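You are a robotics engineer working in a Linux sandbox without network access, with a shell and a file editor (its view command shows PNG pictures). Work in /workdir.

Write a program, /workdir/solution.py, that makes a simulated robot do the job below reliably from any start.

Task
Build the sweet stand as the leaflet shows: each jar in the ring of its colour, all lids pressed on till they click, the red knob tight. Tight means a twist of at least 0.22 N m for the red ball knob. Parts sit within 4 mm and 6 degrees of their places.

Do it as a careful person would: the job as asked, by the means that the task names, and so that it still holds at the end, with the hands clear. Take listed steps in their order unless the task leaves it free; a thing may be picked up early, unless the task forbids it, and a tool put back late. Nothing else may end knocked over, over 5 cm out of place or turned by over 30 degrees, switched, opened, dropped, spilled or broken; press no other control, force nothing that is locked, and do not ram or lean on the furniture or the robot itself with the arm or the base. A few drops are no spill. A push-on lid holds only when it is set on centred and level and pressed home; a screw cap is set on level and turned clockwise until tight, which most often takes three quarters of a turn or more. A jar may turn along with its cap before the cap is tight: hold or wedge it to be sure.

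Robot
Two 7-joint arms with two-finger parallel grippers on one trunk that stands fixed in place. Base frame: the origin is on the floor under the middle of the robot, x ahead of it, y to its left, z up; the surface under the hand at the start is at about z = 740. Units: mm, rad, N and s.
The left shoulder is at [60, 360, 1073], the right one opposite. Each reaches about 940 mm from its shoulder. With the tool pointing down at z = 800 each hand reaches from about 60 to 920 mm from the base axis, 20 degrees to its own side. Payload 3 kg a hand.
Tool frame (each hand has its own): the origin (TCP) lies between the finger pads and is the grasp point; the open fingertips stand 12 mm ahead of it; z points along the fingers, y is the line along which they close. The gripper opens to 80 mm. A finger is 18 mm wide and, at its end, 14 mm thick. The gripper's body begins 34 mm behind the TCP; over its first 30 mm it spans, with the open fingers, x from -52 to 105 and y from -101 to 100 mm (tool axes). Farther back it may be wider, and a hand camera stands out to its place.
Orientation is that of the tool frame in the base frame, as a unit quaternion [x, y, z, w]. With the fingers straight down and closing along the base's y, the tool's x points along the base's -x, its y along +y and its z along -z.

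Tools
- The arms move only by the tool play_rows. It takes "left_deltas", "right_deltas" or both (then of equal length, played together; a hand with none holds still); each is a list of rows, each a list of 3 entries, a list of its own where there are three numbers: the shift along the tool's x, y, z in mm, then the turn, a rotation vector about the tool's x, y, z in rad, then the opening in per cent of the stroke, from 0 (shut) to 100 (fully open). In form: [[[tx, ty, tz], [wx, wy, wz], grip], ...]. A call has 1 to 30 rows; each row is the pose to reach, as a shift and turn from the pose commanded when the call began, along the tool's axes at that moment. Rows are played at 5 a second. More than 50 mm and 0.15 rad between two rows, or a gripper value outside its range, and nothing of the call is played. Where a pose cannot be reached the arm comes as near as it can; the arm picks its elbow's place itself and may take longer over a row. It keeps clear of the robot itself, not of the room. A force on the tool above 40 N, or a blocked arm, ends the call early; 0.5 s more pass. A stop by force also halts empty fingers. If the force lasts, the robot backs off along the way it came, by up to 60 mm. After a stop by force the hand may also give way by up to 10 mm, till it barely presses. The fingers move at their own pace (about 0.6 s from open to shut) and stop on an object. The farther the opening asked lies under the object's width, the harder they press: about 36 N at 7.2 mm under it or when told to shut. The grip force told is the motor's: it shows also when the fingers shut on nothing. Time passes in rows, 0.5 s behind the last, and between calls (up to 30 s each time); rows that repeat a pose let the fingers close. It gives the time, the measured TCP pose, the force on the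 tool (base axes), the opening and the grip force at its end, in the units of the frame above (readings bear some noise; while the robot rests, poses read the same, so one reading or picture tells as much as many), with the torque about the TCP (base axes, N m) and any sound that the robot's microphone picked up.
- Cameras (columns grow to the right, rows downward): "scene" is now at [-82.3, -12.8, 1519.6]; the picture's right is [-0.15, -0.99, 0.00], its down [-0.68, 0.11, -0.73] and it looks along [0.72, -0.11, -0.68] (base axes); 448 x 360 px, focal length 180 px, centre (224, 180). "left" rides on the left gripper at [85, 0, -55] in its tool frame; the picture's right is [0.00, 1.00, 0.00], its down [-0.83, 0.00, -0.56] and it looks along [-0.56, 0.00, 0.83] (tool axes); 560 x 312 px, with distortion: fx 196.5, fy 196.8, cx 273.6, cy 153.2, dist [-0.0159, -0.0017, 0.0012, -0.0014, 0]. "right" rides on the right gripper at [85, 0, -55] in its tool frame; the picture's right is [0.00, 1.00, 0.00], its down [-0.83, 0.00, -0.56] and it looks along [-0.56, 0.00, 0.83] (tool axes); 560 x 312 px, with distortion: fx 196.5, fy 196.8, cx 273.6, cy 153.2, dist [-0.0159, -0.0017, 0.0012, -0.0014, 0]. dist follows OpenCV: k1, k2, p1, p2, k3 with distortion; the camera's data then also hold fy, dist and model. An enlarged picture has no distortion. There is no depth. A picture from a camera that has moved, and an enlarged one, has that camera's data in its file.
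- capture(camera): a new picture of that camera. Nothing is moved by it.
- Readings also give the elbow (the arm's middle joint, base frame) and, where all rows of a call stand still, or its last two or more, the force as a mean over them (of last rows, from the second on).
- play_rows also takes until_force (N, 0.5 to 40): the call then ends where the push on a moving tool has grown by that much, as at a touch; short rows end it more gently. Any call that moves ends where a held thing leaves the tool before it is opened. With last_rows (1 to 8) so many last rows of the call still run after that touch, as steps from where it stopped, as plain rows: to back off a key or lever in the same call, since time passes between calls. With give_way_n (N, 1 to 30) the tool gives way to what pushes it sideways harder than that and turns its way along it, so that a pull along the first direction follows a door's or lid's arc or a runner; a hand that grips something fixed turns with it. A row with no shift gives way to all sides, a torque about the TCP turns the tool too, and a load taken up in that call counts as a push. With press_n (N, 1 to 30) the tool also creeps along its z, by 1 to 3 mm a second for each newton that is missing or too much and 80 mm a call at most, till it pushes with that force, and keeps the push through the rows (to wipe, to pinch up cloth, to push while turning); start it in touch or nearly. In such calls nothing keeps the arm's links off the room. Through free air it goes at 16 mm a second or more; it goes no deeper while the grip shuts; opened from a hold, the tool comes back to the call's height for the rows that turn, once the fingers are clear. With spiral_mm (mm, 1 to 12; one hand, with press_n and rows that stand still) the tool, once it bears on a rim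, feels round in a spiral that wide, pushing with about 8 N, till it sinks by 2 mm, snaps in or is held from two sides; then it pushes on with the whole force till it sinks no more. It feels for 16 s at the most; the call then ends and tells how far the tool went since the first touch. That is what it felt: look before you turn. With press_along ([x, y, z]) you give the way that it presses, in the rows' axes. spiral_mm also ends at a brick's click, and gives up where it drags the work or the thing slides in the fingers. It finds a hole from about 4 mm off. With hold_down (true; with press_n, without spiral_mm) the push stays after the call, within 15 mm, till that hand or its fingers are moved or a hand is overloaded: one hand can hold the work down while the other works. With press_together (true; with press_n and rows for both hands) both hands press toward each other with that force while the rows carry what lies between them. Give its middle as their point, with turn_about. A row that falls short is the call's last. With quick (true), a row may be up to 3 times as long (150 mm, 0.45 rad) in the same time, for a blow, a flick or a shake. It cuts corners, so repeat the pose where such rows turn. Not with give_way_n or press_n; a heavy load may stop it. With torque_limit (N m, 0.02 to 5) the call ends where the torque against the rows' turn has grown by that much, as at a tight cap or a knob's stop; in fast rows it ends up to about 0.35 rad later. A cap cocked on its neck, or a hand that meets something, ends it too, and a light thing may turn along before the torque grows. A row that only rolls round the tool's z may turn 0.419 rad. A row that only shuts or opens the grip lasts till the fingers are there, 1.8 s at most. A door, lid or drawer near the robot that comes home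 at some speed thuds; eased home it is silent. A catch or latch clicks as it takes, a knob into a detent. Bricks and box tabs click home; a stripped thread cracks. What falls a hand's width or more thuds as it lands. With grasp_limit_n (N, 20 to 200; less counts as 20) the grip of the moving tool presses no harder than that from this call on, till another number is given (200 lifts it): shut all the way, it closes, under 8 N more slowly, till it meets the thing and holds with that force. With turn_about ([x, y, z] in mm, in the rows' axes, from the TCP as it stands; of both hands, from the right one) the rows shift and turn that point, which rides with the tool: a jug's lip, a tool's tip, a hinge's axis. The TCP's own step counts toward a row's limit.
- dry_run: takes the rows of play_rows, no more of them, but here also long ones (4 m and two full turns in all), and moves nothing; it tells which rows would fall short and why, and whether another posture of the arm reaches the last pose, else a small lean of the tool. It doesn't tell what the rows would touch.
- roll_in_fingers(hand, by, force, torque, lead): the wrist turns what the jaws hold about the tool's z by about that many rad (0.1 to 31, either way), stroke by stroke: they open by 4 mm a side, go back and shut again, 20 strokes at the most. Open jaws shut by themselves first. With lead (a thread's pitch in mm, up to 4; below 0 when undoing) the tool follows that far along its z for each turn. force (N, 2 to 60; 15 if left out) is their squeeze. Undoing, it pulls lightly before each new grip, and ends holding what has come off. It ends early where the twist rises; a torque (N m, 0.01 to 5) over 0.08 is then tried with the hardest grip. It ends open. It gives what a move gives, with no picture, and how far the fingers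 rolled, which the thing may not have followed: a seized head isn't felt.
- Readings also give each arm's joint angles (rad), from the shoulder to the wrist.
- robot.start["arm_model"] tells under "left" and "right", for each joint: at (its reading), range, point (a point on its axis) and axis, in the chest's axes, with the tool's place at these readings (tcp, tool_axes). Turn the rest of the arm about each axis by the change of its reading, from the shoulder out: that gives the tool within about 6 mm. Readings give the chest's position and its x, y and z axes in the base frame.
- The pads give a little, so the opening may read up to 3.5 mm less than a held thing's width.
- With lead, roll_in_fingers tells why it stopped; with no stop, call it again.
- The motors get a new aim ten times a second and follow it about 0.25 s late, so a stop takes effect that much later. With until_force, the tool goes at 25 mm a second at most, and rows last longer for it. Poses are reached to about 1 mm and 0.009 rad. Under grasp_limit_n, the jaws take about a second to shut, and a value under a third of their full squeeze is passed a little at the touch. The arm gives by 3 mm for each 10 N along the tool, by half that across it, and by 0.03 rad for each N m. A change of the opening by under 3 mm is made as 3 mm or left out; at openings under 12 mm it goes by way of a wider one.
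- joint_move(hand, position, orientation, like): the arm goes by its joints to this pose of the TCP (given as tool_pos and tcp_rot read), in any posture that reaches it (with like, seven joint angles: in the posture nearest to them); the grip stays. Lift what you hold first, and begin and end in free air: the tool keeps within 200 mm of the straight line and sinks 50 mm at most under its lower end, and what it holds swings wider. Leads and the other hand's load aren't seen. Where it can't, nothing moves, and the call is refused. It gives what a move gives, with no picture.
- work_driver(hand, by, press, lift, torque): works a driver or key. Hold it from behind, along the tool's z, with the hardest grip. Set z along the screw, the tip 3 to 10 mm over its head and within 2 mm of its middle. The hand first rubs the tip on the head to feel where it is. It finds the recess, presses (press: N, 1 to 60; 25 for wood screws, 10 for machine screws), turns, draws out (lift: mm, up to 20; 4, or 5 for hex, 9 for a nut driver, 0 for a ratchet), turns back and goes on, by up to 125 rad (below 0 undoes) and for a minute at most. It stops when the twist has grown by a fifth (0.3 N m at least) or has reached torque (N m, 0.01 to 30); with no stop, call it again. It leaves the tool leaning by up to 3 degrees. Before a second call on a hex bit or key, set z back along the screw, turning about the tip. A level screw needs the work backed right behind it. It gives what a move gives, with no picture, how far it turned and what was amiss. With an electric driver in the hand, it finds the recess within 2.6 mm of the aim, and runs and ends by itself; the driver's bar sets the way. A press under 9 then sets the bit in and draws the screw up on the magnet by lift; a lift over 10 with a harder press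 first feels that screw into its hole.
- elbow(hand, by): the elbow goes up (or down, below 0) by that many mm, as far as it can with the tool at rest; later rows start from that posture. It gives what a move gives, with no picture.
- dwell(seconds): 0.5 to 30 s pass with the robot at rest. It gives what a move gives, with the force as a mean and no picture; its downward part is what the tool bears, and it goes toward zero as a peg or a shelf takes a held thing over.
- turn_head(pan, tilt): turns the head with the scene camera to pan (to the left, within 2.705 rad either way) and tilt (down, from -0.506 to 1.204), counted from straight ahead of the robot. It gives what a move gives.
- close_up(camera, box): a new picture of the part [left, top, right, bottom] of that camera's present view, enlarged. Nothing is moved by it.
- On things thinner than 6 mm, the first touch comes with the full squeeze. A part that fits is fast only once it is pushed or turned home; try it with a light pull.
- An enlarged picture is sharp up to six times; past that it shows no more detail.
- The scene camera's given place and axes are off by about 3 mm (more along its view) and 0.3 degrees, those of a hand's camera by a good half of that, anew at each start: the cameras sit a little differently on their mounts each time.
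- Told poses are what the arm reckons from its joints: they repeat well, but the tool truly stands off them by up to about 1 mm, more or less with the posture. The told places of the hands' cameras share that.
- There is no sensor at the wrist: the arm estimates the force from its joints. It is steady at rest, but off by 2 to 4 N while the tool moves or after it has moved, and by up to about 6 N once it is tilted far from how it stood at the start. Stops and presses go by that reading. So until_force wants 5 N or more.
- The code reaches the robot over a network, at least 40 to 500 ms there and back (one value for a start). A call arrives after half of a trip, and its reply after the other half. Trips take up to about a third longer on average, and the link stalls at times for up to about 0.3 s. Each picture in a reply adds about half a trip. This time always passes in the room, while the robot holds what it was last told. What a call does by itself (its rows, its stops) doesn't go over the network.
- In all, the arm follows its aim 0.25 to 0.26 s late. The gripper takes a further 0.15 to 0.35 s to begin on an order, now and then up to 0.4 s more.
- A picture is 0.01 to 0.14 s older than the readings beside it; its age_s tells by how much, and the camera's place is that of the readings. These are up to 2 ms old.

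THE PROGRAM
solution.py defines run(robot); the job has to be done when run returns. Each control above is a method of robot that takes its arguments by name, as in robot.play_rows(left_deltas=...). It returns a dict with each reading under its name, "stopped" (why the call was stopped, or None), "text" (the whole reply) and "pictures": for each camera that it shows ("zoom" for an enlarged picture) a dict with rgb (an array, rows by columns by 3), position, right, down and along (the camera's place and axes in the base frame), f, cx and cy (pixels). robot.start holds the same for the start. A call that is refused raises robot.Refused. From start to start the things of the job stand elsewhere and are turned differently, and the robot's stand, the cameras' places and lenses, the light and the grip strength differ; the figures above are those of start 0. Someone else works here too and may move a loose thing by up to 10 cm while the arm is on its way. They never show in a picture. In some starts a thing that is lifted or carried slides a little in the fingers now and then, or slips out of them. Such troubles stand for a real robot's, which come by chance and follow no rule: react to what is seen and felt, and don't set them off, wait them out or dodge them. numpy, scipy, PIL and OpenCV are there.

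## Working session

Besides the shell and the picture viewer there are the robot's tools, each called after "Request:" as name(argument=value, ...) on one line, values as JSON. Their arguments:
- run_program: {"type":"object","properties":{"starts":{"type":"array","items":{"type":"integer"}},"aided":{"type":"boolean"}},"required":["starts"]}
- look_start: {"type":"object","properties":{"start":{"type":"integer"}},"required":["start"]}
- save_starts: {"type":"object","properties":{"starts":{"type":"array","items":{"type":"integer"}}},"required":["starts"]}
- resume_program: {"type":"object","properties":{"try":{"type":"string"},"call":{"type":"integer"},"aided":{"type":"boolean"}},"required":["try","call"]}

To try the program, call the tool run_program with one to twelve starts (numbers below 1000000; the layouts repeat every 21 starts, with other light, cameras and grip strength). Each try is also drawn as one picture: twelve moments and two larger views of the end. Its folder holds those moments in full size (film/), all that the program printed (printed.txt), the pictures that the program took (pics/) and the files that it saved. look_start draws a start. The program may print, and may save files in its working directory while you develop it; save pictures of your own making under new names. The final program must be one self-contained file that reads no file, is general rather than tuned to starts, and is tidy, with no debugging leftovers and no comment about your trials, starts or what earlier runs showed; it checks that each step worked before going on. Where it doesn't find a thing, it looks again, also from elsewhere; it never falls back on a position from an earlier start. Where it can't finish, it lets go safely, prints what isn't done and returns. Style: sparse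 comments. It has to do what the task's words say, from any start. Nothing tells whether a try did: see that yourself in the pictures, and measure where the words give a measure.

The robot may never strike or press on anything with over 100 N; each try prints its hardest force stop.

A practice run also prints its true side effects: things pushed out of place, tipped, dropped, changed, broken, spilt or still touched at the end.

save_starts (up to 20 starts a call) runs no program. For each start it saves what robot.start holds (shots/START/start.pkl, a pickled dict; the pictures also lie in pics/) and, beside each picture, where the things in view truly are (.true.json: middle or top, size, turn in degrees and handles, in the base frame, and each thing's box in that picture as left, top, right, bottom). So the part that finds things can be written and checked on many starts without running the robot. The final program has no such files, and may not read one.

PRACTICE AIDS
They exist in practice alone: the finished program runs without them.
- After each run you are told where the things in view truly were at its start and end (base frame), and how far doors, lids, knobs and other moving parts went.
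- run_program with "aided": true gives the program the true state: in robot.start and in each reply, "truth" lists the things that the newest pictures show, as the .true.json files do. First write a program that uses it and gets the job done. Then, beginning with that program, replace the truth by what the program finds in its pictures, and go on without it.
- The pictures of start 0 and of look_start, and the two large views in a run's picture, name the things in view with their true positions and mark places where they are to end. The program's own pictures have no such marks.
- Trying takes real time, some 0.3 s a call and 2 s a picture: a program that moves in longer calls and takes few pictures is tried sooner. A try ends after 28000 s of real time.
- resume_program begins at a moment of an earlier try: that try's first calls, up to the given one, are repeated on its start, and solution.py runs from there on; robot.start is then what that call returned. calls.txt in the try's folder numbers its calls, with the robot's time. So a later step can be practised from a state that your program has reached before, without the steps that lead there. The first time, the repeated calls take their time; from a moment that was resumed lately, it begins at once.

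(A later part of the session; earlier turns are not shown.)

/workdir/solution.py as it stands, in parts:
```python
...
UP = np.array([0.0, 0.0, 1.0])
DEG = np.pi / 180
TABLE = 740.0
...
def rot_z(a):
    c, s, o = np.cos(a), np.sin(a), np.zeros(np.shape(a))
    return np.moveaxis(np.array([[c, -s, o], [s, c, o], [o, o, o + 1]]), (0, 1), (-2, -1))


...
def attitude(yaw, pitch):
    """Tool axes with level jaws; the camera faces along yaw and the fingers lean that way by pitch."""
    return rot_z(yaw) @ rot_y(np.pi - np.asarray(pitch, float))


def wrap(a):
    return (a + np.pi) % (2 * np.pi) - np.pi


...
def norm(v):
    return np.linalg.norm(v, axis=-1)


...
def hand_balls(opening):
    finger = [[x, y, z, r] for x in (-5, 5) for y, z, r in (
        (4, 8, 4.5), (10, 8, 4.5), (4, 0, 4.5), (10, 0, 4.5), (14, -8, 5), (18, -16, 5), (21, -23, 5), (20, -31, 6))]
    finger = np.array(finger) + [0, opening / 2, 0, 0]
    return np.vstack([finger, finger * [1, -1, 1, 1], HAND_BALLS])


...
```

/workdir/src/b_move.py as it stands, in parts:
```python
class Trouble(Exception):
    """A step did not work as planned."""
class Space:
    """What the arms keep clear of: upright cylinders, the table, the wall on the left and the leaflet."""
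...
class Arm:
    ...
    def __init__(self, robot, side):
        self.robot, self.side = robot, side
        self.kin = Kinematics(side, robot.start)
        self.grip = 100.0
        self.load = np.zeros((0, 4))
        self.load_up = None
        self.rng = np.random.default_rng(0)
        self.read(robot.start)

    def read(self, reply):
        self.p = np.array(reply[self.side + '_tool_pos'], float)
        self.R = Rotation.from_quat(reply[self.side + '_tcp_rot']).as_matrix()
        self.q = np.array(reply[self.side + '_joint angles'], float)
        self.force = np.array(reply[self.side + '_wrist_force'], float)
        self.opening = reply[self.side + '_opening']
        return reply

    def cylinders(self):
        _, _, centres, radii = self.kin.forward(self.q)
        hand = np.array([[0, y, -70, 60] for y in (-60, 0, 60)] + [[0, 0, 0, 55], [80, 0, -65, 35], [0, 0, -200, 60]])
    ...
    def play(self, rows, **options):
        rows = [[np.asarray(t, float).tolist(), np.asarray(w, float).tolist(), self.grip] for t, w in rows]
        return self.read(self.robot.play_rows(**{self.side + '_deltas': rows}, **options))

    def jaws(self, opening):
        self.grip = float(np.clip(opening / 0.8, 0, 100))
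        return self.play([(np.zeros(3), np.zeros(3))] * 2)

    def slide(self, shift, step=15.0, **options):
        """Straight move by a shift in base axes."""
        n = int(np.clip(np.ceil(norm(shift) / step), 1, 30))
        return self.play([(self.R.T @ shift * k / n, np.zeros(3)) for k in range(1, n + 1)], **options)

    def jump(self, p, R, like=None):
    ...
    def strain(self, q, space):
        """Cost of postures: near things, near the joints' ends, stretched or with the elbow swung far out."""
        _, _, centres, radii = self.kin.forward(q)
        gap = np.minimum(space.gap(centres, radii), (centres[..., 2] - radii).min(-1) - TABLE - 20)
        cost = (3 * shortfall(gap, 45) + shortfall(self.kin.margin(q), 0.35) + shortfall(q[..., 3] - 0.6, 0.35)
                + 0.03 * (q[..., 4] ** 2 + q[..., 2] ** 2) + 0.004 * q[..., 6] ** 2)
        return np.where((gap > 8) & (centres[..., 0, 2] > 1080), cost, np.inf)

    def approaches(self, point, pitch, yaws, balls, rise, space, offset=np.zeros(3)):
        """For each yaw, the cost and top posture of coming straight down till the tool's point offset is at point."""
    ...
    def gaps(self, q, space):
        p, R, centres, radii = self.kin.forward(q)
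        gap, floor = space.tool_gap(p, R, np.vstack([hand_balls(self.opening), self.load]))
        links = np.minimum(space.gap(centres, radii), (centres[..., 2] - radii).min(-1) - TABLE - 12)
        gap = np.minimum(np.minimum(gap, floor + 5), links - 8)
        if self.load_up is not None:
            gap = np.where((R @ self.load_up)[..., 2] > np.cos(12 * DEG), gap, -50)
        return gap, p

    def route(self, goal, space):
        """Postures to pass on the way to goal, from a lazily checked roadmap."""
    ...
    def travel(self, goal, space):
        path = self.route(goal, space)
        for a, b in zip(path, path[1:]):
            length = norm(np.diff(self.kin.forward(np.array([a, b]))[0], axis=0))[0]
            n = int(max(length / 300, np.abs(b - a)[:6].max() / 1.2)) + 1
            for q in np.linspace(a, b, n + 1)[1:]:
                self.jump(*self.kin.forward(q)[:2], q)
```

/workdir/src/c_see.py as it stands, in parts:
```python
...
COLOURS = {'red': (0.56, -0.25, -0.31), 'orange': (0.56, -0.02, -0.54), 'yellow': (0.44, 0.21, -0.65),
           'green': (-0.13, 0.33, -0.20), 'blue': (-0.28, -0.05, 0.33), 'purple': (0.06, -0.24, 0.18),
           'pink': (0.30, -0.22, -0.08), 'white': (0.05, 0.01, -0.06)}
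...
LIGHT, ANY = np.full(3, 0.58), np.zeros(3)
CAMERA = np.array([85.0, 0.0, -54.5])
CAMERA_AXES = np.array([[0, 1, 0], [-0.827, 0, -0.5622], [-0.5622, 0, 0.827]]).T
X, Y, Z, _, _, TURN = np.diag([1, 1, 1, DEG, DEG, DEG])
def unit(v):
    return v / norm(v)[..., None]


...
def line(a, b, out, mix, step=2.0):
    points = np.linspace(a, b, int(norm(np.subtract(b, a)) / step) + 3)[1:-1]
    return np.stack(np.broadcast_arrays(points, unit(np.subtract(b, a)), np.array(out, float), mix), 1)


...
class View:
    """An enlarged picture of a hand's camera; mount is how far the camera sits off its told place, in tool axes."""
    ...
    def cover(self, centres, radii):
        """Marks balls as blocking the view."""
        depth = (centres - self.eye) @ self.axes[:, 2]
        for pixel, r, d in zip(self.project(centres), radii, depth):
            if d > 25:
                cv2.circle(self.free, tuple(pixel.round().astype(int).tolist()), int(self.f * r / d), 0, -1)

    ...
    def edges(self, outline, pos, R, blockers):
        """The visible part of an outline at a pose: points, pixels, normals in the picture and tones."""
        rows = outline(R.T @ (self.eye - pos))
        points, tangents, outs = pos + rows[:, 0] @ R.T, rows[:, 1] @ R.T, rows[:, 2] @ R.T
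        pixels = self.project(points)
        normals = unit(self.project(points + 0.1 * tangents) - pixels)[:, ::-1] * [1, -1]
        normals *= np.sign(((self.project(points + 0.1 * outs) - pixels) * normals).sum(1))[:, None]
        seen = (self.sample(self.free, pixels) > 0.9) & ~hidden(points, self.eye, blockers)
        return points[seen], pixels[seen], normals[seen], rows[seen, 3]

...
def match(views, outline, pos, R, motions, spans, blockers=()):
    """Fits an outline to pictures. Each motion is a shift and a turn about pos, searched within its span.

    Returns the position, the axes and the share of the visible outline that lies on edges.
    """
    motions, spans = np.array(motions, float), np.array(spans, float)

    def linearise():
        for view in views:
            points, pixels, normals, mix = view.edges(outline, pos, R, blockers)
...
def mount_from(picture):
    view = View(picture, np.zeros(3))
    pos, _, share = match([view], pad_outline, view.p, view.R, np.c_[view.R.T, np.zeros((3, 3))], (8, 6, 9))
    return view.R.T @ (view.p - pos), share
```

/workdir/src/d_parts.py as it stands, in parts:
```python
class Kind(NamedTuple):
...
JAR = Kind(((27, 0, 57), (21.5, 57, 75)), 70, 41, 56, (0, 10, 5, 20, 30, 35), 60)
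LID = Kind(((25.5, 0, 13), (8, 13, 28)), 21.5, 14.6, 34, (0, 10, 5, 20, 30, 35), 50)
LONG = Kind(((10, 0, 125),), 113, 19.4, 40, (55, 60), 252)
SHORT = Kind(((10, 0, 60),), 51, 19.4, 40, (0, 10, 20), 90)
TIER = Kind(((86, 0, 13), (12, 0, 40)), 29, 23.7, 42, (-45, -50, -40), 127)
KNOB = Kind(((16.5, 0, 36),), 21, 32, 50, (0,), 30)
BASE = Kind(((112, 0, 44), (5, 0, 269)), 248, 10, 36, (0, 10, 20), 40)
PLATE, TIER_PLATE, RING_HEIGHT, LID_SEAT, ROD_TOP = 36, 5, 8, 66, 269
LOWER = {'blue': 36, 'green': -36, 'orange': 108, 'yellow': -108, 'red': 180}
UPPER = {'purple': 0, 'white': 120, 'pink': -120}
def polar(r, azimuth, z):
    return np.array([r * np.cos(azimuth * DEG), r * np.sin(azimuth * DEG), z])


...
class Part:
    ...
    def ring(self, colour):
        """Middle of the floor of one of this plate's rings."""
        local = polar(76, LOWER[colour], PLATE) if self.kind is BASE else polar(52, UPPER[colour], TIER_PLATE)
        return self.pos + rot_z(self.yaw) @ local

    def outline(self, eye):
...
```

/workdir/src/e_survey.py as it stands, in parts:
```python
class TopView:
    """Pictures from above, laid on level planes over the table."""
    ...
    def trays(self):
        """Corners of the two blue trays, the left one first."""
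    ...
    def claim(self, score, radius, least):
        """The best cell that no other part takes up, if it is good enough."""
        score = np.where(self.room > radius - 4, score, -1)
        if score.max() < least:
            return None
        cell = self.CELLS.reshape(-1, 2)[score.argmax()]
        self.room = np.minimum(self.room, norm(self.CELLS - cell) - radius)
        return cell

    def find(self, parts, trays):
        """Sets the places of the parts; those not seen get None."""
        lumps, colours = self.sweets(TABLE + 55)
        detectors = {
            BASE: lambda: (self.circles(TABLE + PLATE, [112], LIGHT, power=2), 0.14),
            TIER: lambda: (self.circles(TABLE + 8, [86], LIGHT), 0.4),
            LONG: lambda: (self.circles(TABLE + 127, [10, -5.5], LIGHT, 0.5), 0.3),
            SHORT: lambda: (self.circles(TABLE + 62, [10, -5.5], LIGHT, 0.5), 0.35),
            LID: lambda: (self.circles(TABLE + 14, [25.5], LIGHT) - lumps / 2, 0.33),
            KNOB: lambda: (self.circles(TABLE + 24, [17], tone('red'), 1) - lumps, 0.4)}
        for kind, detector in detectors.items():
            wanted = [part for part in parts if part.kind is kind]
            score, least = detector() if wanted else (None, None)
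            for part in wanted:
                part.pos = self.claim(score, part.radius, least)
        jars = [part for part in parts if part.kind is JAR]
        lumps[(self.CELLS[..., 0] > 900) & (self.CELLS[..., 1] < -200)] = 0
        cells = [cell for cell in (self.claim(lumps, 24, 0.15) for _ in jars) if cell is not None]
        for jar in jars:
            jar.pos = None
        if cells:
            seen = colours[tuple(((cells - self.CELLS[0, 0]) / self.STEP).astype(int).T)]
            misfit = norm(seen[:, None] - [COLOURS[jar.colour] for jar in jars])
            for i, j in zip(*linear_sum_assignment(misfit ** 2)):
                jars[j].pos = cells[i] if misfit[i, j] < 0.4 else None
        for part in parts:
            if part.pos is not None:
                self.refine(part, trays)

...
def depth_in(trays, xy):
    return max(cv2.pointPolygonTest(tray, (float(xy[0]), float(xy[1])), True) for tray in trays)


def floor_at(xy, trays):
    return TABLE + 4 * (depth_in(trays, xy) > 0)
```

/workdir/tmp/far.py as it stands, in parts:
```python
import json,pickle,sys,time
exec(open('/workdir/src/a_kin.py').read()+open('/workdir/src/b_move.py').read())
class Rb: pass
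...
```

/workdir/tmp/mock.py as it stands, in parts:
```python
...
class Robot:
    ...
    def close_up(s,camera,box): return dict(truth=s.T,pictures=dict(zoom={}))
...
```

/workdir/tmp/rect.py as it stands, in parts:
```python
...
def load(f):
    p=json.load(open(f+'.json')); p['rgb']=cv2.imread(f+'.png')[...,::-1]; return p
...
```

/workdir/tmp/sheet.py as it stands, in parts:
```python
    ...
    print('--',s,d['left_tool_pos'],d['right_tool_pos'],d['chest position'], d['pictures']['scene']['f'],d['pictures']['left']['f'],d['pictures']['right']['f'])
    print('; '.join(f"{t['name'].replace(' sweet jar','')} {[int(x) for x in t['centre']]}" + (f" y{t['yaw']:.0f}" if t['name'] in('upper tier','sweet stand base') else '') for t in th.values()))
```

View /workdir/tmp/m.png

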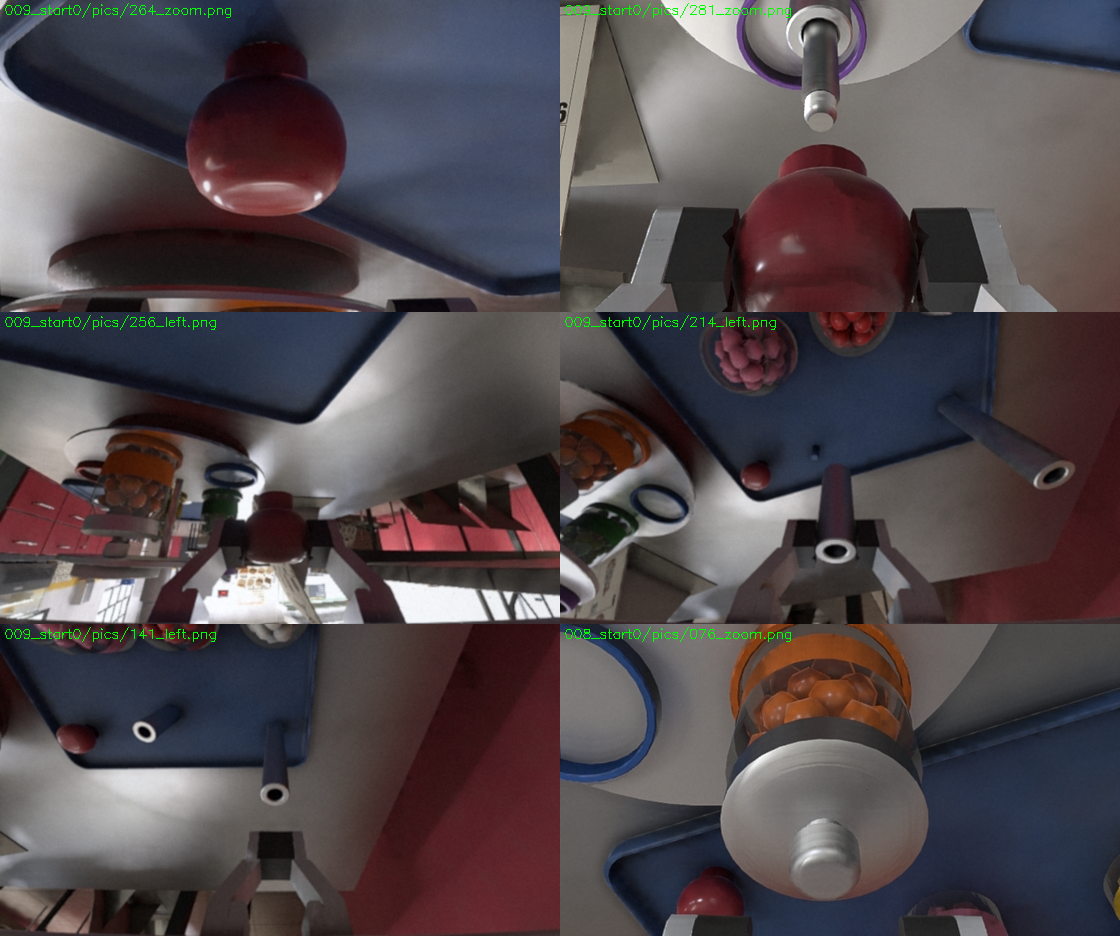

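```bash
cd /workdir && python3 - <<'E'
import re
s=open('src/b_move.py').read()
s=s.replace("""        self.grip = 100.0
        self.load = np.zeros((0, 4))
        self.load_up = None
        self.rng = np.random.default_rng(0)
        self.read(robot.start)
""","""        self.grip = 100.0
        self.mount = np.zeros(3)
        self.parked = False
        self.way_out = None
        self.heard = ''
        self.rng = np.random.default_rng(0)
        self.hold(None)
        self.read(robot.start)

    def hold(self, part, foot=None, axes=None):
        \"\"\"Notes what is in the hand, with its foot and axes in the tool frame.\"\"\"
        self.held, self.foot, self.axes, self.load = part, foot, axes, np.zeros((0, 4))
        if part:
            balls = part.balls()
            self.load = np.c_[foot + balls[:, :3] @ axes.T, balls[:, 3]]
""")
s=s.replace("""        self.opening = reply[self.side + '_opening']
        return reply
""","""        self.opening = reply[self.side + '_opening']
        self.heard += ' '.join(line for line in reply['text'].splitlines() if line.startswith('heard'))
        return reply
""")
s=s.replace("""        if self.load_up is not None:
            gap = np.where((R @ self.load_up)[..., 2] > np.cos(12 * DEG), gap, -50)""","""        if self.held:
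            gap = np.where((R @ self.axes[:, 2])[..., 2] > np.cos(12 * DEG), gap, -50)""")
s=s.replace("""        path = self.route(goal, space)
        for a, b""","""        path = self.route(goal, space)
        self.parked, self.way_out = False, None
        for a, b""")
open('src/b_move.py','w').write(s)
s=open('src/e_survey.py').read()
s=s.replace("power=2), 0.14)","power=2), 0.3)").replace("LIGHT), 0.4),","LIGHT), 0.48),").replace("LIGHT, 0.5), 0.3),","LIGHT, 0.5), 0.43),").replace("LIGHT, 0.5), 0.35),","LIGHT, 0.5), 0.45),").replace("lumps / 2, 0.33)","lumps / 2, 0.44)").replace("lumps, 0.4)}","lumps, 0.35)}").replace("24, 0.15)","24, 0.18)")
open('src/e_survey.py','w').write(s)
E
cat > src/f_job.py <<'E'


YAWS = np.arange(-180, 180, 5) * DEG
PAD = np.array([0.0, 0.0, 6.0])
HOVER = 90.0
SIDESTEPS = [np.zeros(3)] + [polar(r, a + 30 * r, 0) for r in (1.5, 3) for a in range(0, 360, 60)]
LOOKOUTS = {'left': [(660, 330, 180), (820, 230, 180), (660, 120, 180), (810, 30, 170)],
            'right': [(660, -560, 180), (820, -440, 180), (660, -310, 180), (800, -130, -170), (640, -50, -170)]}
PARKING = {'left': (430, 300, 1080), 'right': (430, -480, 1080)}


class Plan(NamedTuple):
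    pitch: float
    take_yaw: float
    take_posture: np.ndarray
    put_yaw: float
    put_posture: np.ndarray


def grasp_height(kind, pitch):
    return kind.grip + max(0, 9 * abs(np.sin(pitch)) + 6 * np.cos(pitch) - 7.5)


def heading(R):
    return np.arctan2(R[1, 0], R[0, 0])


class Job:
    def __init__(self, robot):
        self.robot = robot
        self.left, self.right = Arm(robot, 'left'), Arm(robot, 'right')
        self.base, self.tier, self.knob = Part('base', BASE), Part('upper tier', TIER), Part('knob', KNOB)
        self.long, self.short = Part('long sleeve', LONG), Part('short sleeve', SHORT)
        self.jars = {colour: Part(colour + ' jar', JAR, colour) for colour in COLOURS}
        self.lids = [Part('lid', LID) for _ in COLOURS]
        self.parts = [self.base, self.tier, self.long, self.short, self.knob, *self.jars.values(), *self.lids]
        self.trays, self.pegs, self.leaflet_x = [], [], 860.0
        self.rng = np.random.default_rng(0)
        self.todo = []

    # Moving about

    def cylinders(self, *skip):
        held = (self.left.held, self.right.held)
        return [c for part in self.parts if part.pos is not None and part not in skip + held for c in part.cylinders()]

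    def space(self, arm, *skip):
        other = self.left if arm is self.right else self.right
        unknown = [] if self.base.pos is not None else [(760, -170, 110, TABLE, 1015), (780, 150, 200, TABLE, 875)]
        return Space(self.cylinders(*skip) + self.pegs + unknown + other.cylinders(), self.leaflet_x)

    def go(self, arm, poses):
        """Goes to the easiest of these poses of the tool; tells whether there was one within reach."""
        space = self.space(arm)
        postures = np.vstack([arm.postures(p, R) for p, R in poses])
        if not len(postures):
            return False
        cost = arm.strain(postures, space) + 0.05 * norm(postures - arm.q)
        for i in cost.argsort()[:60]:
            if np.isfinite(cost[i]) and arm.gaps(postures[i], space)[0] > 10:
                arm.travel(postures[i], space)
                return True
        return False

    def park(self, arm):
        if not arm.parked:
            arm.parked = self.go(arm, [(np.array(PARKING[arm.side]), attitude(yaw * DEG, 0.0)) for yaw in (-30, 0, 30)])

    def call_on(self, arm):
        self.park(self.left if arm is self.right else self.right)

    # Looking

    def picture(self, arm, box):
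        return self.robot.close_up(camera=arm.side, box=[int(round(edge)) for edge in box])['pictures']['zoom']

    def look(self, arm, points, margin):
        """An enlarged view of these points and a margin round them, with the fingers masked."""
        d = (np.array(points) - arm.p - arm.R @ CAMERA) @ arm.R @ CAMERA_AXES
        depth = np.maximum(d[:, 2:], 40)
        pixels, pad = PICTURE / 2 - [6, 3] + FOCAL * d[:, :2] / depth, FOCAL * margin / depth
        low, high = np.maximum((pixels - pad).min(0), 0), np.minimum((pixels + pad).max(0), PICTURE)
        size = PICTURE * np.clip(max(*((high - low) / PICTURE), FOCAL / depth.min() / 3.8), 0.2, 1)
        corner = np.clip((low + high - size) / 2, 0, PICTURE - size)
        view = View(self.picture(arm, np.r_[corner, corner + size]), arm.mount)
        fingers = hand_balls(arm.opening)[:32]
        view.cover(view.p + fingers[:, :3] @ view.R.T, fingers[:, 3] + 2)
        return view

    def calibrate(self, arm):
        """Finds how the camera sits on the hand, from the pads of the open fingers."""
        mount, share = mount_from(self.picture(arm, (134, 156, 414, 312)))
        if share > 0.5:
            arm.mount = mount

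    def survey(self):
        """Finds the trays and all loose parts from above."""
        loose = [part for part in self.parts if not part.on_stand]
        for attempt in range(3):
            views = []
            for arm in (self.left, self.right):
                self.call_on(arm)
                for x, y, yaw in LOOKOUTS[arm.side]:
                    R = attitude(yaw * DEG, -24 * DEG)
                    eye = np.r_[[x, y] + self.rng.uniform(-40, 40, 2) * (attempt > 0), 1180]
                    if self.go(arm, [(eye - R @ CAMERA, R)]):
                        views.append(View(self.picture(arm, (82, 0, 466, 214)), arm.mount))
            top = TopView(views)
            self.trays = self.trays if len(self.trays) == 2 else top.trays()
            if len(self.trays) < 2:
                continue
            self.leaflet_x = self.trays[1][:, 0].max() + 15
            if self.base.on_stand:
                top.keep_off(self.base.pos, 112)
            top.find(loose, self.trays)
            missing = [part.name for part in loose if part.pos is None]
            if not missing:
                self.base.on_stand = True
                self.pegs = self.pegs or [(*part.pos[:2], 6, TABLE, TABLE + 45) for part in (self.long, self.short)]
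                return
            print('not seen:', ', '.join(missing))
        if len(self.trays) < 2 or self.base.pos is None:
            raise Trouble('the trays and the base are not found')

    def locate(self, part, view, span):
        """Measures where a part stands."""
        motions, spans = ([X, Y, TURN], (span, span, 4)) if part.kind in (BASE, TIER) else ([X, Y], (span, span))
        pos, R, share = match([view], part.outline, part.pos, rot_z(part.yaw), motions, spans, self.blockers(view, part))
        if share < 0.3:
            raise Trouble(f'the {part.name} is not where it was')
        if part is self.base:
            self.move_stand(pos, heading(R))
        else:
            part.pos, part.yaw = pos, heading(R)

    def move_stand(self, pos, yaw):
        origin, turn = self.base.pos, yaw - self.base.yaw
        for part in self.parts:
            if part.on_stand:
                part.pos, part.yaw = pos + rot_z(turn) @ (part.pos - origin), part.yaw + turn

    def blockers(self, view, *skip):
        for arm in (self.left, self.right):
            if arm.held:
                arm.held.pos = arm.p + arm.R @ arm.foot
        return [c for part in self.parts if part.pos is not None and part not in skip for c in part.cylinders()]

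    def check_hold(self, arm, view):
        """Measures how the held part sits in the fingers, in which it may have slid."""
        part, pos, R = arm.held, view.p + view.R @ arm.foot, view.R @ arm.axes
        across = view.R[:, 1]
        swing = DEG * np.r_[np.cross(across, pos - view.p - view.R @ PAD), across]
        motions = [np.r_[np.cross(across, UP), 0, 0, 0], Z, swing, np.r_[across, 0, 0, 0]]
        found, R, share = match([view], part.outline, pos, R, motions, (3, 6, 4, 0.7))
        return share

    # Taking and putting down

    def plan(self, arm, part, start, goal, pitches, rise, support=None):
        """The best way to hold the part for taking it from start to goal, or None."""
        kind, best, least = part.kind, None, np.inf
        turn = self.base.yaw - part.yaw if support is self.long else 0
        for pitch in np.array(pitches) * DEG:
            lift = grasp_height(kind, pitch) * UP
            take, take_q = arm.approaches(start + lift, pitch, YAWS, hand_balls(kind.wide), HOVER, self.space(arm, part), PAD)
            take[take > 2.5] = np.inf
            if np.isinf(take.min()):
                continue
            space = self.space(arm, part, support if kind is LID else None)
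            put, put_q = arm.approaches(goal + lift, pitch, YAWS + turn, hand_balls(kind.width + 10), rise, space, PAD)
            i, j = [(take + put).argmin()] * 2 if kind is TIER else (take.argmin(), put.argmin())
            cost = take[i] + put[j] + (pitch - pitches[0] * DEG) ** 2 / 2
            if cost < least:
                best, least = Plan(pitch, YAWS[i], take_q[i], YAWS[j] + turn, put_q[j]), cost
            if least < 0.3:
                break
        return best

    def inspect(self, arm, point, distance=150.0):
        """A view from steeply above."""
        poses = [attitude(yaw, pitch * DEG) for yaw in YAWS[::6] for pitch in (-20, 0)]
        if not self.go(arm, [(point - R @ (CAMERA + distance * unit(CAMERA_AXES[:, 2] + [0.35, 0, 0.25])), R) for R in poses]):
            raise Trouble('no place to look from')
        return self.look(arm, [point], 50)

    def take(self, arm, part, plan):
        kind, R = part.kind, attitude(plan.take_yaw, plan.pitch)
        to_grasp = grasp_height(kind, plan.pitch) * UP - R @ PAD
        planned, steep = part.pos, plan.pitch < 45 * DEG
        self.call_on(arm)
        arm.jaws(kind.wide)
        if not steep:
            self.locate(part, self.inspect(arm, part.pos + part.height * UP), 10)
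        arm.travel(plan.take_posture, self.space(arm))
        arm.way_out = arm.p[2]
        for span, height in ((10, 24), (3, 0)):
            view = self.look(arm, [part.pos, part.pos + part.height * UP], part.radius + span)
            if steep:
                self.locate(part, view, span)
            if norm(part.pos - planned) > 12:
                raise Trouble(f'the {part.name} has shifted')
            goal = part.pos + to_grasp + arm.p - view.p
            arm.jump(goal + 24 * UP, R)
        arm.slide(goal - arm.p, 4, until_force=9)
        if norm(goal - arm.p) > 3:
            raise Trouble(f'the fingers met something at the {part.name}')
        foot = arm.R.T @ (goal - to_grasp - arm.p) * [1, 0, 1]
        arm.jaws(0)
        if abs(arm.opening - kind.width) > 2.5:
            raise Trouble(f'the {part.name} is not in the fingers')
        arm.hold(part, foot, R.T @ rot_z(part.yaw))
        self.back_out(arm)
        self.check_grip(arm)

    def check_grip(self, arm):
        if abs(arm.opening - arm.held.kind.width) > 3:
            raise Trouble(f'the {arm.held.name} slipped out')

    def back_out(self, arm):
        if arm.way_out is not None and arm.way_out > arm.p[2] + 2:
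            arm.slide((arm.way_out - arm.p[2]) * UP, 10)

    def carry(self, arm, plan):
        arm.travel(plan.put_posture, self.space(arm))
        arm.way_out = arm.p[2]
        self.check_grip(arm)
        return attitude(plan.put_yaw, plan.pitch)

    def foot(self, arm):
        return arm.p + arm.R @ arm.foot

    def sink(self, arm, z, step=1.2, force=6):
        """Lowers the held part till its foot is at z or it touches; tells how far above z it is."""
        for _ in range(8):
            drop = self.foot(arm)[2] - z
            if drop < 1 or arm.slide(-min(drop, 30 * step) * UP, step, until_force=force)['stopped'] or drop <= 30 * step:
                break
        self.check_grip(arm)
        return self.foot(arm)[2] - z

    def enter(self, arm, R, z, slack):
        """Lowers the held part to z; where it catches higher than slack, tries again a little to the side."""
        start = arm.p
        for sidestep in SIDESTEPS:
            if sidestep.any():
                arm.slide((start[2] - arm.p[2]) * UP)
                arm.jump(start + sidestep, R)
            if self.sink(arm, z) < slack:
                return
        raise Trouble(f'the {arm.held.name} does not go in')

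    def release(self, arm, pos):
        part = arm.held
        part.pos, part.yaw = pos, heading(arm.R @ arm.axes)
        arm.jaws(part.kind.width + 10)
        arm.hold(None)
        self.back_out(arm)

    def free_spots(self, part):
        """Places on and between the trays where the part may stand for a while, the handiest first."""
        hull = [cv2.convexHull(np.vstack(self.trays))]
        others = np.array(self.cylinders(part) + self.pegs)
        spots = []
        for xy in TopView.CELLS[::10, ::10].reshape(-1, 2):
            room = min(abs(depth_in(self.trays, xy)) + 10, depth_in(hull, xy) + 10, (norm(others[:, :2] - xy) - others[:, 2]).min())
            if room > part.radius + 22:
                spots.append((norm(xy - (600, -40)) - 3 * min(room - part.radius, 60), np.r_[xy, floor_at(xy, self.trays)]))
        chosen = []
        for _, spot in sorted(spots, key=lambda entry: entry[0]):
            if all(norm(spot - other) > 45 for other in chosen):
                chosen.append(spot)
        return chosen[:10]

    def set_down(self, arm, spot, plan):
        R = self.carry(arm, plan)
        arm.jump(spot + 14 * UP - R @ arm.foot, R)
        if self.sink(arm, spot[2] - 12) > 18:
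            raise Trouble(f'no room for the {arm.held.name}')
        self.release(arm, np.r_[self.foot(arm)[:2], spot[2]])

    def fetch(self, candidates, seat, support):
        """Takes the first of these parts that the right arm can fit; if need be, one is moved within its reach."""
        candidates = [part for part in candidates if part.pos is not None]

        def fitting(part, start):
            return self.plan(self.right, part, start, seat, part.kind.pitches, part.kind.rise, support)

        for part in candidates:
            plan = fitting(part, part.pos)
            if plan:
                self.take(self.right, part, plan)
                return plan
        for part in candidates:
            for spot in filter(lambda spot: fitting(part, spot), self.free_spots(part)):
                for arm in (self.left, self.right):
                    self.call_on(arm)
                    ferry = self.plan(arm, part, part.pos, spot, (0, 10, 20, 30), HOVER)
                    if ferry:
                        self.take(arm, part, ferry)
                        self.set_down(arm, spot, ferry)
                        self.call_on(self.right)
                        plan = fitting(part, part.pos)
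                        if not plan:
                            raise Trouble(f'the {part.name} is still out of reach')
                        self.take(self.right, part, plan)
                        return plan
        raise Trouble('no way to fetch the part')

    # The steps of the leaflet

    def line_up(self, R, aim, height):
        """Brings the held part's foot to a height over the place that aim finds in a view."""
        arm, part = self.right, self.right.held
        for span in (10, 3):
            foot = self.foot(arm)
            view = self.look(arm, [foot + part.height * UP, foot, aim(None, 0)], part.radius + span + 6)
            self.check_hold(arm, view)
            seat = aim(view, span)
            arm.jump(arm.p + seat + height * UP - view.p - view.R @ arm.foot, R)
        return seat

    def seat_jar(self, jar):
        arm, plate = self.right, self.base if jar.colour in LOWER else self.tier

        def aim(view, span):
            if view:
                self.locate(plate, view, span)
            return plate.ring(jar.colour)

        R = self.carry(arm, self.fetch([jar], aim(None, 0), plate))
        seat = self.line_up(R, aim, RING_HEIGHT + 5)
        self.enter(arm, R, seat[2] - 4, 8)
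        self.release(arm, seat)
        jar.on_stand = True
        self.locate(jar, self.look(arm, [seat, seat + 40 * UP], 36), 4)

    def close_jar(self, jar):
        arm = self.right

        def aim(view, span):
            if view:
                self.locate(jar, view, span)
            return jar.pos + LID_SEAT * UP

        lids = [lid for lid in self.lids if not lid.on_stand and lid.pos is not None]
        R = self.carry(arm, self.fetch(sorted(lids, key=lambda lid: -norm(lid.pos - arm.kin.shoulder)), aim(None, 0), jar))
        lid, seat = arm.held, self.line_up(R, aim, 14)
        arm.heard = ''
        self.enter(arm, R, seat[2] - 4, 9)
        for force in (20, 26, 30):
            if 'snap' not in arm.heard:
                arm.play([(np.zeros(3), np.zeros(3))] * 8, press_n=force, press_along=(-arm.R[2]).tolist())
        if 'snap' not in arm.heard:
            arm.slide(-4 * UP, 0.3, until_force=9)
        if 'snap' not in arm.heard:
            raise Trouble(f'no click from the lid of the {jar.name}')
        arm.slide(-0.3 * arm.force * [-0.5, -0.5, -1] * [-1, -1, 1])
        self.release(arm, seat)
        lid.on_stand = True
        self.look(arm, [seat, seat + 28 * UP], 36)

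    def find_rod(self, view, span):
        pos, _, share = match([view], rod_outline, self.base.pos, np.eye(3), [X, Y], (span, span), self.blockers(view, self.base))
        if share < 0.3:
            raise Trouble('the rod is not where it was')
        self.move_stand(pos, self.base.yaw)

    def over_rod(self, part, support):
        """Fetches the part and lines it up just over the rod's tip."""
        arm, in_view = self.right, part.kind in (SHORT, KNOB)

        def aim(view, span):
            if view and in_view:
                self.find_rod(view, span)
            return self.base.pos + ROD_TOP * UP

        if not in_view:
            self.call_on(arm)
            self.find_rod(self.inspect(arm, aim(None, 0)), 8)
        plan = self.fetch([part], self.base.pos + STACK[part.kind] * UP, support)
        R = self.carry(arm, plan)
        return R, self.line_up(R, aim, 4)

    def thread(self, part):
        arm, support = self.right, {LONG: self.base, TIER: self.long, SHORT: self.tier}[part.kind]
        R, tip = self.over_rod(part, support)
        seat = self.base.pos + STACK[part.kind] * UP
        self.enter(arm, R, tip[2] - 22, 3)
        if self.sink(arm, seat[2] + 8, 4, 12) > 3 or not 0.5 < self.sink(arm, seat[2] - 6) < 10:
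            raise Trouble(f'the {part.name} does not come to rest at its height')
        self.release(arm, seat)
        part.on_stand = True

    def screw_knob(self, knob):
        arm = self.right
        R, tip = self.over_rod(knob, self.short)
        print('knob touch', self.sink(arm, tip[2] - 10) - 10, arm.force)
        self.look(arm, [tip, tip + 30 * UP], 30)
        for _ in range(3):
            reply = arm.read(self.robot.roll_in_fingers(hand='right', by=12, force=20, torque=0.35, lead=1.25))
            print(reply['text'])
            self.look(arm, [tip, tip + 30 * UP], 30)
            if 'twist' in reply['text'] or 'tight' in reply['text']:
                break
        self.release(arm, self.base.pos + STACK[KNOB] * UP)
        knob.on_stand = True
        self.locate(self.tier, self.inspect(arm, self.tier.pos, 280), 4)

    def recover(self):
        """Frees the hands after a step has gone wrong."""
        for arm in (self.left, self.right):
            part = arm.held
            if part and abs(arm.opening - part.kind.width) < 3:
                self.back_out(arm)
                pitch = np.arctan2(-arm.R[2, 0], -arm.R[2, 2])
                for spot in self.free_spots(part):
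                    cost, postures = arm.approaches(spot + grasp_height(part.kind, pitch) * UP, pitch, YAWS, hand_balls(part.kind.wide), HOVER, self.space(arm), PAD)
                    if np.isfinite(cost.min()):
                        self.set_down(arm, spot, Plan(pitch, None, None, YAWS[cost.argmin()], postures[cost.argmin()]))
                        break
            else:
                if part or arm.grip == 0:
                    arm.jaws(max(arm.opening + 10, part.kind.wide if part else 0))
                arm.hold(None)
                self.back_out(arm)

    def build(self):
        lower, upper = ([self.jars[colour] for colour in rings] for rings in (LOWER, UPPER))
        stages = [(self.seat_jar, lower), (self.close_jar, lower), (self.thread, [self.long]), (self.thread, [self.tier]),
                  (self.thread, [self.short]), (self.screw_knob, [self.knob]), (self.seat_jar, upper), (self.close_jar, upper)]
        for arm in (self.left, self.right):
            self.calibrate(arm)
        self.survey()
        setbacks = 0
        for step, parts in stages:
            parts = list(parts)
            while parts:
                part = parts.pop(0)
                try:
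                    self.call_on(self.right)
                    step(part)
                except Trouble as trouble:
                    print(trouble)
                    setbacks += 1
                    if setbacks > 6:
                        raise
                    if not (part.on_stand and step != self.close_jar):
                        parts.insert(0, part)
                    self.recover()
                    self.survey()
        self.park(self.right)


def run(robot):
    job = Job(robot)
    try:
        job.build()
    except Trouble as trouble:
        print('not done:', trouble)
E
python3 - <<'E'
s=open('/workdir/src/d_parts.py').read()
s=s.replace("LOWER = {","STACK = {LONG: 36, TIER: 161, SHORT: 201, KNOB: 261}\nLOWER = {",1)
s=s.replace("KNOB = Kind(((16.5, 0, 36),), 21, 32, 50, (0,), 30)","KNOB = Kind(((16.5, 0, 36),), 21, 32, 50, (0,), 38)")
open('/workdir/src/d_parts.py','w').write(s)
s=open('/workdir/src/c_see.py').read()
s=s.replace("CAMERA = np","PICTURE, FOCAL = np.array([560.0, 312.0]), 196.5\nCAMERA = np",1)
s=s.replace("""        rows = outline(R.T @ (self.eye - pos))
""","""        rows = outline(R.T @ (self.eye - pos))
""")
open('/workdir/src/c_see.py','w').write(s)
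s=open('/workdir/src/e_survey.py').read()
s=s.replace("""        cell = self.CELLS.reshape(-1, 2)[score.argmax()]
        self.room = np.minimum(self.room, norm(self.CELLS - cell) - radius)
        return cell
""","""        cell = self.CELLS.reshape(-1, 2)[score.argmax()]
        self.keep_off(cell, radius)
        return cell

    def keep_off(self, pos, radius):
        self.room = np.minimum(self.room, norm(self.CELLS - pos[:2]) - radius)
""")
open('/workdir/src/e_survey.py','w').write(s)
s=open('/workdir/src/f_job.py').read()
s=s.replace("arm.slide(-0.3 * arm.force * [-0.5, -0.5, -1] * [-1, -1, 1])","arm.slide(0.25 * arm.force[2] * UP)")
open('/workdir/src/f_job.py','w').write(s)
E
cat > src/z_log.py <<'E'


import pickle, time, sys, traceback
np.set_printoptions(precision=1, suppress=True, linewidth=200)
LOG, ST = [], dict(n=0, truth=[], t=0.0)
CHEAT = False
_picture, _match, _read, _View = Job.picture, match, Arm.read, View.__init__
def picture(self, arm, box):
    o = self.robot.close_up(camera=arm.side, box=[int(round(e)) for e in box]); ST['n'] += 1
    ST['truth'] = o.get('truth') or []; p = o['pictures']['zoom']
    LOG.append(dict(k='pic', n=ST['n'], side=arm.side, opening=arm.opening, p=arm.p, R=arm.R, truth=ST['truth'], mount=arm.mount, held=arm.held and arm.held.name,
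                    cam={k: v for k, v in p.items() if k != 'rgb'}, by=[f.name for f in traceback.extract_stack()[-5:-1]]))
    return p
Job.picture = picture
def vinit(self, p, m): _View(self, p, m); self.n = ST['n']
View.__init__ = vinit
def true_of(part, pos):
    key = {'base': 'stand base', 'upper tier': 'upper tier', 'long sleeve': 'long', 'short sleeve': 'short', 'lid': 'jar lid', 'knob': 'knob'}.get(part, part.split()[0] + ' sweet')
    c = [t for t in ST['truth'] if key in t['name']]
    if not c: return None
    P = lambda t: np.array([*t['centre'][:2], t['foot_top_z'][0]])
    t = min(c, key=lambda t: norm(P(t) - pos))
    return None if part == 'lid' and norm(P(t) - pos) > 30 else (P(t), t['yaw'] + 90, t['tilt'])
def match(views, outline, pos, R, motions, spans, blockers=()):
    out = _match(views, outline, pos, R, motions, spans, blockers)
    by = sys._getframe(1).f_code.co_name
    name = outline.__self__.name if hasattr(outline, '__self__') else {'rod_outline': 'base'}.get(outline.__name__, outline.__name__)
    tr = true_of(name, out[0])
    LOG.append(dict(k='match', by=by, name=name, outline=outline.__name__, ns=[v.n for v in views], pos=pos, R=R, motions=motions, spans=spans, blockers=blockers, out=out, true=tr))
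    if by != 'refine':
        e = '' if tr is None else f'err {out[0] - tr[0]} prior {pos - tr[0]}' + (f' yaw {wrap(heading(out[1]) - tr[1] * DEG) / DEG:.1f}' if name in ('base', 'upper tier') else '') + (f' truetilt {tr[2]}' if tr[2] else '')
        print(f'    #{views[0].n} {by} {name} share {out[2]:.2f} moved {out[0] - pos} tilt {np.arccos(min(1, out[1][2, 2])) / DEG:.1f} {e}')
    if CHEAT and by in ('locate', 'find_rod'):
        if tr is not None and norm(tr[0] - pos) < 12 and (out[2] < 0.3 or norm((out[0] - tr[0])[:2]) > 1.8):
            print('      CHEAT'); return np.r_[tr[0][:2], pos[2]], rot_z(tr[1] * DEG), 1.0
    return out
def read(self, reply):
    ST['t'] = reply['time']
    x = [l for l in reply['text'].split('\n') if l.startswith('heard') or 'left the tool' in l or 'short' in l]
    if x: print('    !', ST['t'], x)
    return _read(self, reply)
Arm.read = read
def traced(name, show):
    f = getattr(Job, name)
    def g(self, *a, **k):
        t = time.process_time(); r = f(self, *a, **k); print(f'  [{ST["t"]:.0f}] {name}', show(self, a, r), f'cpu {time.process_time() - t:.1f}'); return r
    setattr(Job, name, g)
traced('plan', lambda s, a, r: (a[0].side, a[1].name, a[2].round().tolist(), r and [round(x / DEG) for x in (r.pitch, r.take_yaw, r.put_yaw)]))
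traced('take', lambda s, a, r: (a[0].side, a[1].name, a[0].opening))
traced('sink', lambda s, a, r: f'{a[1]:.0f} {r:.1f} force {a[0].force}')
traced('survey', lambda s, a, r: '')
for n in ('seat_jar', 'close_jar', 'thread', 'screw_knob'): traced(n, lambda s, a, r: a[0].name + ' DONE')
_run = run
def run(robot):
    try: _run(robot)
    finally: pickle.dump(LOG, open('log.pkl', 'wb')); print('cpu', time.process_time())
E
cat > build.sh <<'E'
#!/bin/sh
cd /workdir
cat src/[a-f]_*.py > solution.py
[ "$1" = log ] && cat src/z_log.py >> solution.py
[ "$1" = cheat ] && sed 's/^CHEAT = False/CHEAT = True/' src/z_log.py >> solution.py
python3 -c "import ast;ast.parse(open('/workdir/solution.py').read())" && wc solution.py
E
chmod +x build.sh; ./build.sh cheat
python3 - <<'E'
import pickle
s=pickle.load(open('/workdir/shots/0/start.pkl','rb')); print(s.keys()); print(repr(s.get('text'))[:300])
E
```

```text
 1232  7577 59048 solution.py
dict_keys(['stopped', 'text', 'time', 'left_tool_pos', 'left_tcp_rot', 'left_wrist_force', 'left_wrist_torque', 'left_opening', 'left_finger_force', 'left_joint angles', 'left_elbow', 'right_tool_pos', 'right_tcp_rot', 'right_wrist_force', 'right_wrist_torque', 'right_opening', 'right_finger_force', 'right_joint angles', 'right_elbow', 'chest position', 'chest axes', 'head pan, tilt', 'pictures', 'arm_model'])
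'time: 0.0\nleft_tool_pos: [506.7, 179.0, 1016.9]\nleft_tcp_rot: [0.001, 1.0, 0.0, 0.0]\nleft_wrist_force: [0.0, 0.0, 0.0]\nleft_wrist_torque: [0.0, 0.0, 0.0]\nleft_opening: 80.0\nleft_finger_force: 0.1\nleft_joint angles: [0.293, -0.129, 0.091, 2.367, 0.016, 0.902, 0.374]\nleft_elbow: [97.0, 341.0,
```

Request:
run_program(starts=[0], aided=true)

```text
start 0: the program ran to its end; ended at 677 s after 375 calls; force stops 0; side effects: ss tier is still touched; picture: runs/011_start0/film.png
truly, at the start (base frame, mm): sweet stand base middle [752.0, -142.0, 874.0], turned -90.0 degrees; red sweet jar middle [712.0, 181.0, 781.0], turned 108.0 degrees; yellow sweet jar middle [603.0, 104.0, 781.0], turned 27.0 degrees; green sweet jar middle [713.0, 29.0, 781.0], turned 13.0 degrees; blue sweet jar middle [601.0, 256.0, 781.0], turned 13.0 degrees; orange sweet jar middle [603.0, 28.0, 781.0], turned 89.0 degrees; pink sweet jar middle [713.0, 105.0, 781.0], turned -174.0 degrees; purple sweet jar middle [602.0, 180.0, 781.0], turned -112.0 degrees; white sweet jar middle [711.0, 257.0, 781.0], turned 176.0 degrees; long spacer sleeve middle [821.0, 258.0, 806.0], turned 0.0 degrees; short spacer sleeve middle [801.0, 138.0, 774.0], turned -143.0 degrees; upper tier middle [759.0, -513.0, 764.0], turned -90.0 degrees; jar lid middle [596.0, -193.0, 754.0], turned 94.0 degrees; jar lid middle [597.0, -339.0, 758.0], turned -96.0 degrees; jar lid middle [737.0, -342.0, 758.0], turned 0.0 degrees; jar lid middle [825.0, -385.0, 758.0], turned -86.0 degrees
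truly, at the end (base frame, mm): sweet stand base middle [752.0, -142.0, 874.0], turned -90.0 degrees; red sweet jar middle [677.0, -141.0, 813.0], turned 78.0 degrees; yellow sweet jar middle [729.0, -215.0, 813.0], turned -13.0 degrees; green sweet jar middle [814.0, -185.0, 813.0], turned 99.0 degrees; blue sweet jar middle [814.0, -96.0, 813.0], turned -172.0 degrees; orange sweet jar middle [730.0, -69.0, 813.0], turned 4.0 degrees; pink sweet jar middle [713.0, 105.0, 781.0], turned -174.0 degrees; purple sweet jar middle [602.0, 180.0, 781.0], turned -112.0 degrees; white sweet jar middle [711.0, 257.0, 781.0], turned 176.0 degrees; long spacer sleeve middle [752.0, -142.0, 839.0], turned 91.0 degrees; short spacer sleeve middle [801.0, 139.0, 774.0], turned -143.0 degrees; upper tier middle [740.0, -417.0, 764.0], turned -66.0 degrees; jar lid middle [677.0, -141.0, 856.0], turned 133.0 degrees; jar lid middle [597.0, -339.0, 758.0], turned -96.0 degrees; jar lid middle [814.0, -185.0, 856.0], turned -35.0 degrees; jar lid middle [814.0, -96.0, 856.0], turned -155.0 degrees
'right', 'long sleeve', [600.0, -60.0, 740.0], [55, -10, 110]) cpu 3.5
  [512] plan ('left', 'long sleeve', [822.0, 257.0, 744.0], [0, -5, -35]) cpu 2.4
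    #74 locate long sleeve share 0.79 moved [-0.6  1.7  0. ] tilt 0.0 err [0.  0.3 0. ] prior [ 0.6 -1.5  0. ]
    #75 locate long sleeve share 0.83 moved [ 0.1 -0.3  0. ] tilt 0.0 err [ 0.2 -0.   0. ] prior [0.  0.3 0. ]
  [528] take ('left', 'long sleeve', 19.8) cpu 0.2
  [536] sink 728 11.7 force [0.7 0.1 0.8] cpu 0.0
  [543] plan ('right', 'long sleeve', [600.0, -60.0, 740.0], [55, -10, 110]) cpu 4.3
    #76 locate long sleeve share 0.82 moved [-0.2 -0.4  0. ] tilt 0.0 err [ 0.6 -0.2  0. ] prior [0.8 0.2 0. ]
  [565] take ('right', 'long sleeve', 19.2) cpu 1.4
    #79 check_hold long sleeve share 0.96 moved [ 0.3 -0.9 -0.9] tilt 0.5 err [ 0.8 -1.7 -0.4] prior [ 0.4 -0.8  0.5]
    #80 check_hold long sleeve share 0.96 moved [ 0.   0.1 -0.7] tilt 0.1 err [ 0.1 -0.8 -1. ] prior [ 0.  -0.9 -0.3]
  [591] sink 987 -0.3 force [-0.4  1.7 -1.6] cpu 0.0
  [603] sink 784 1.2 force [ 0.  -1.7 -0.9] cpu 0.0
  [606] sink 770 6.3 force [ 0.9  0.7 -2. ] cpu 0.0
  [613] thread long sleeve DONE cpu 20.0
    #81 find_rod base share 0.80 moved [-0.1  0.2  0. ] tilt 0.0 err [0.2 0.6 0. ] prior [0.3 0.3 0. ] yaw 0.0
  [614] plan ('right', 'upper tier', [757.0, -514.0, 744.0], [-45, -90, -90]) cpu 4.3
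    #82 locate upper tier share 0.84 moved [ 1.2 -0.9  0. ] tilt 0.0 err [-0.4 -1.5  0. ] prior [-1.6 -0.5  0. ] yaw 0.2
    #83 locate upper tier share 0.66 moved [ 0.2 -0.1  0. ] tilt 0.0 err [-0.3 -1.6  0. ] prior [-0.4 -1.5  0. ] yaw 0.4
  [632] take ('right', 'upper tier', 23.7) cpu 0.2
    #84 check_hold upper tier share 0.76 moved [ 0.1  3.1 -7.1] tilt 2.5 err [0.5 0.1 3.8] prior [ 0.4 -3.  10.9] yaw -0.5 truetilt 3
    #85 check_hold upper tier share 0.75 moved [ 0.   2.4 -7. ] tilt 1.1 err [ 0.5 -0.1  2.1] prior [ 0.5 -2.5  9.1] yaw -0.5 truetilt 2
  [640] sink 987 27.8 force [-1.2  0.7 -1.5] cpu 0.0
  [643] sink 987 28.1 force [-1.4  0.9 -1.2] cpu 0.0
  [646] sink 987 27.8 force [-0.7  0.4 -1.4] cpu 0.0
  [649] sink 987 28.0 force [-0.7  1.1 -1. ] cpu 0.0
  [653] sink 987 20.0 force [-0.4  0.6 -0.7] cpu 0.0
  [660] sink 987 0.0 force [-0.5  0.5 -1.9] cpu 0.0
  [665] sink 909 2.5 force [-3.1  1.4  4.3] cpu 0.0
  [666] sink 895 16.4 force [-2.2  1.8  0.7] cpu 0.0
the upper tier does not come to rest at its height
  [677] sink 732 24.0 force [ 0.4  1.8 -0.9] cpu 0.0
not done: no room for the upper tier
cpu 153.559076911
```

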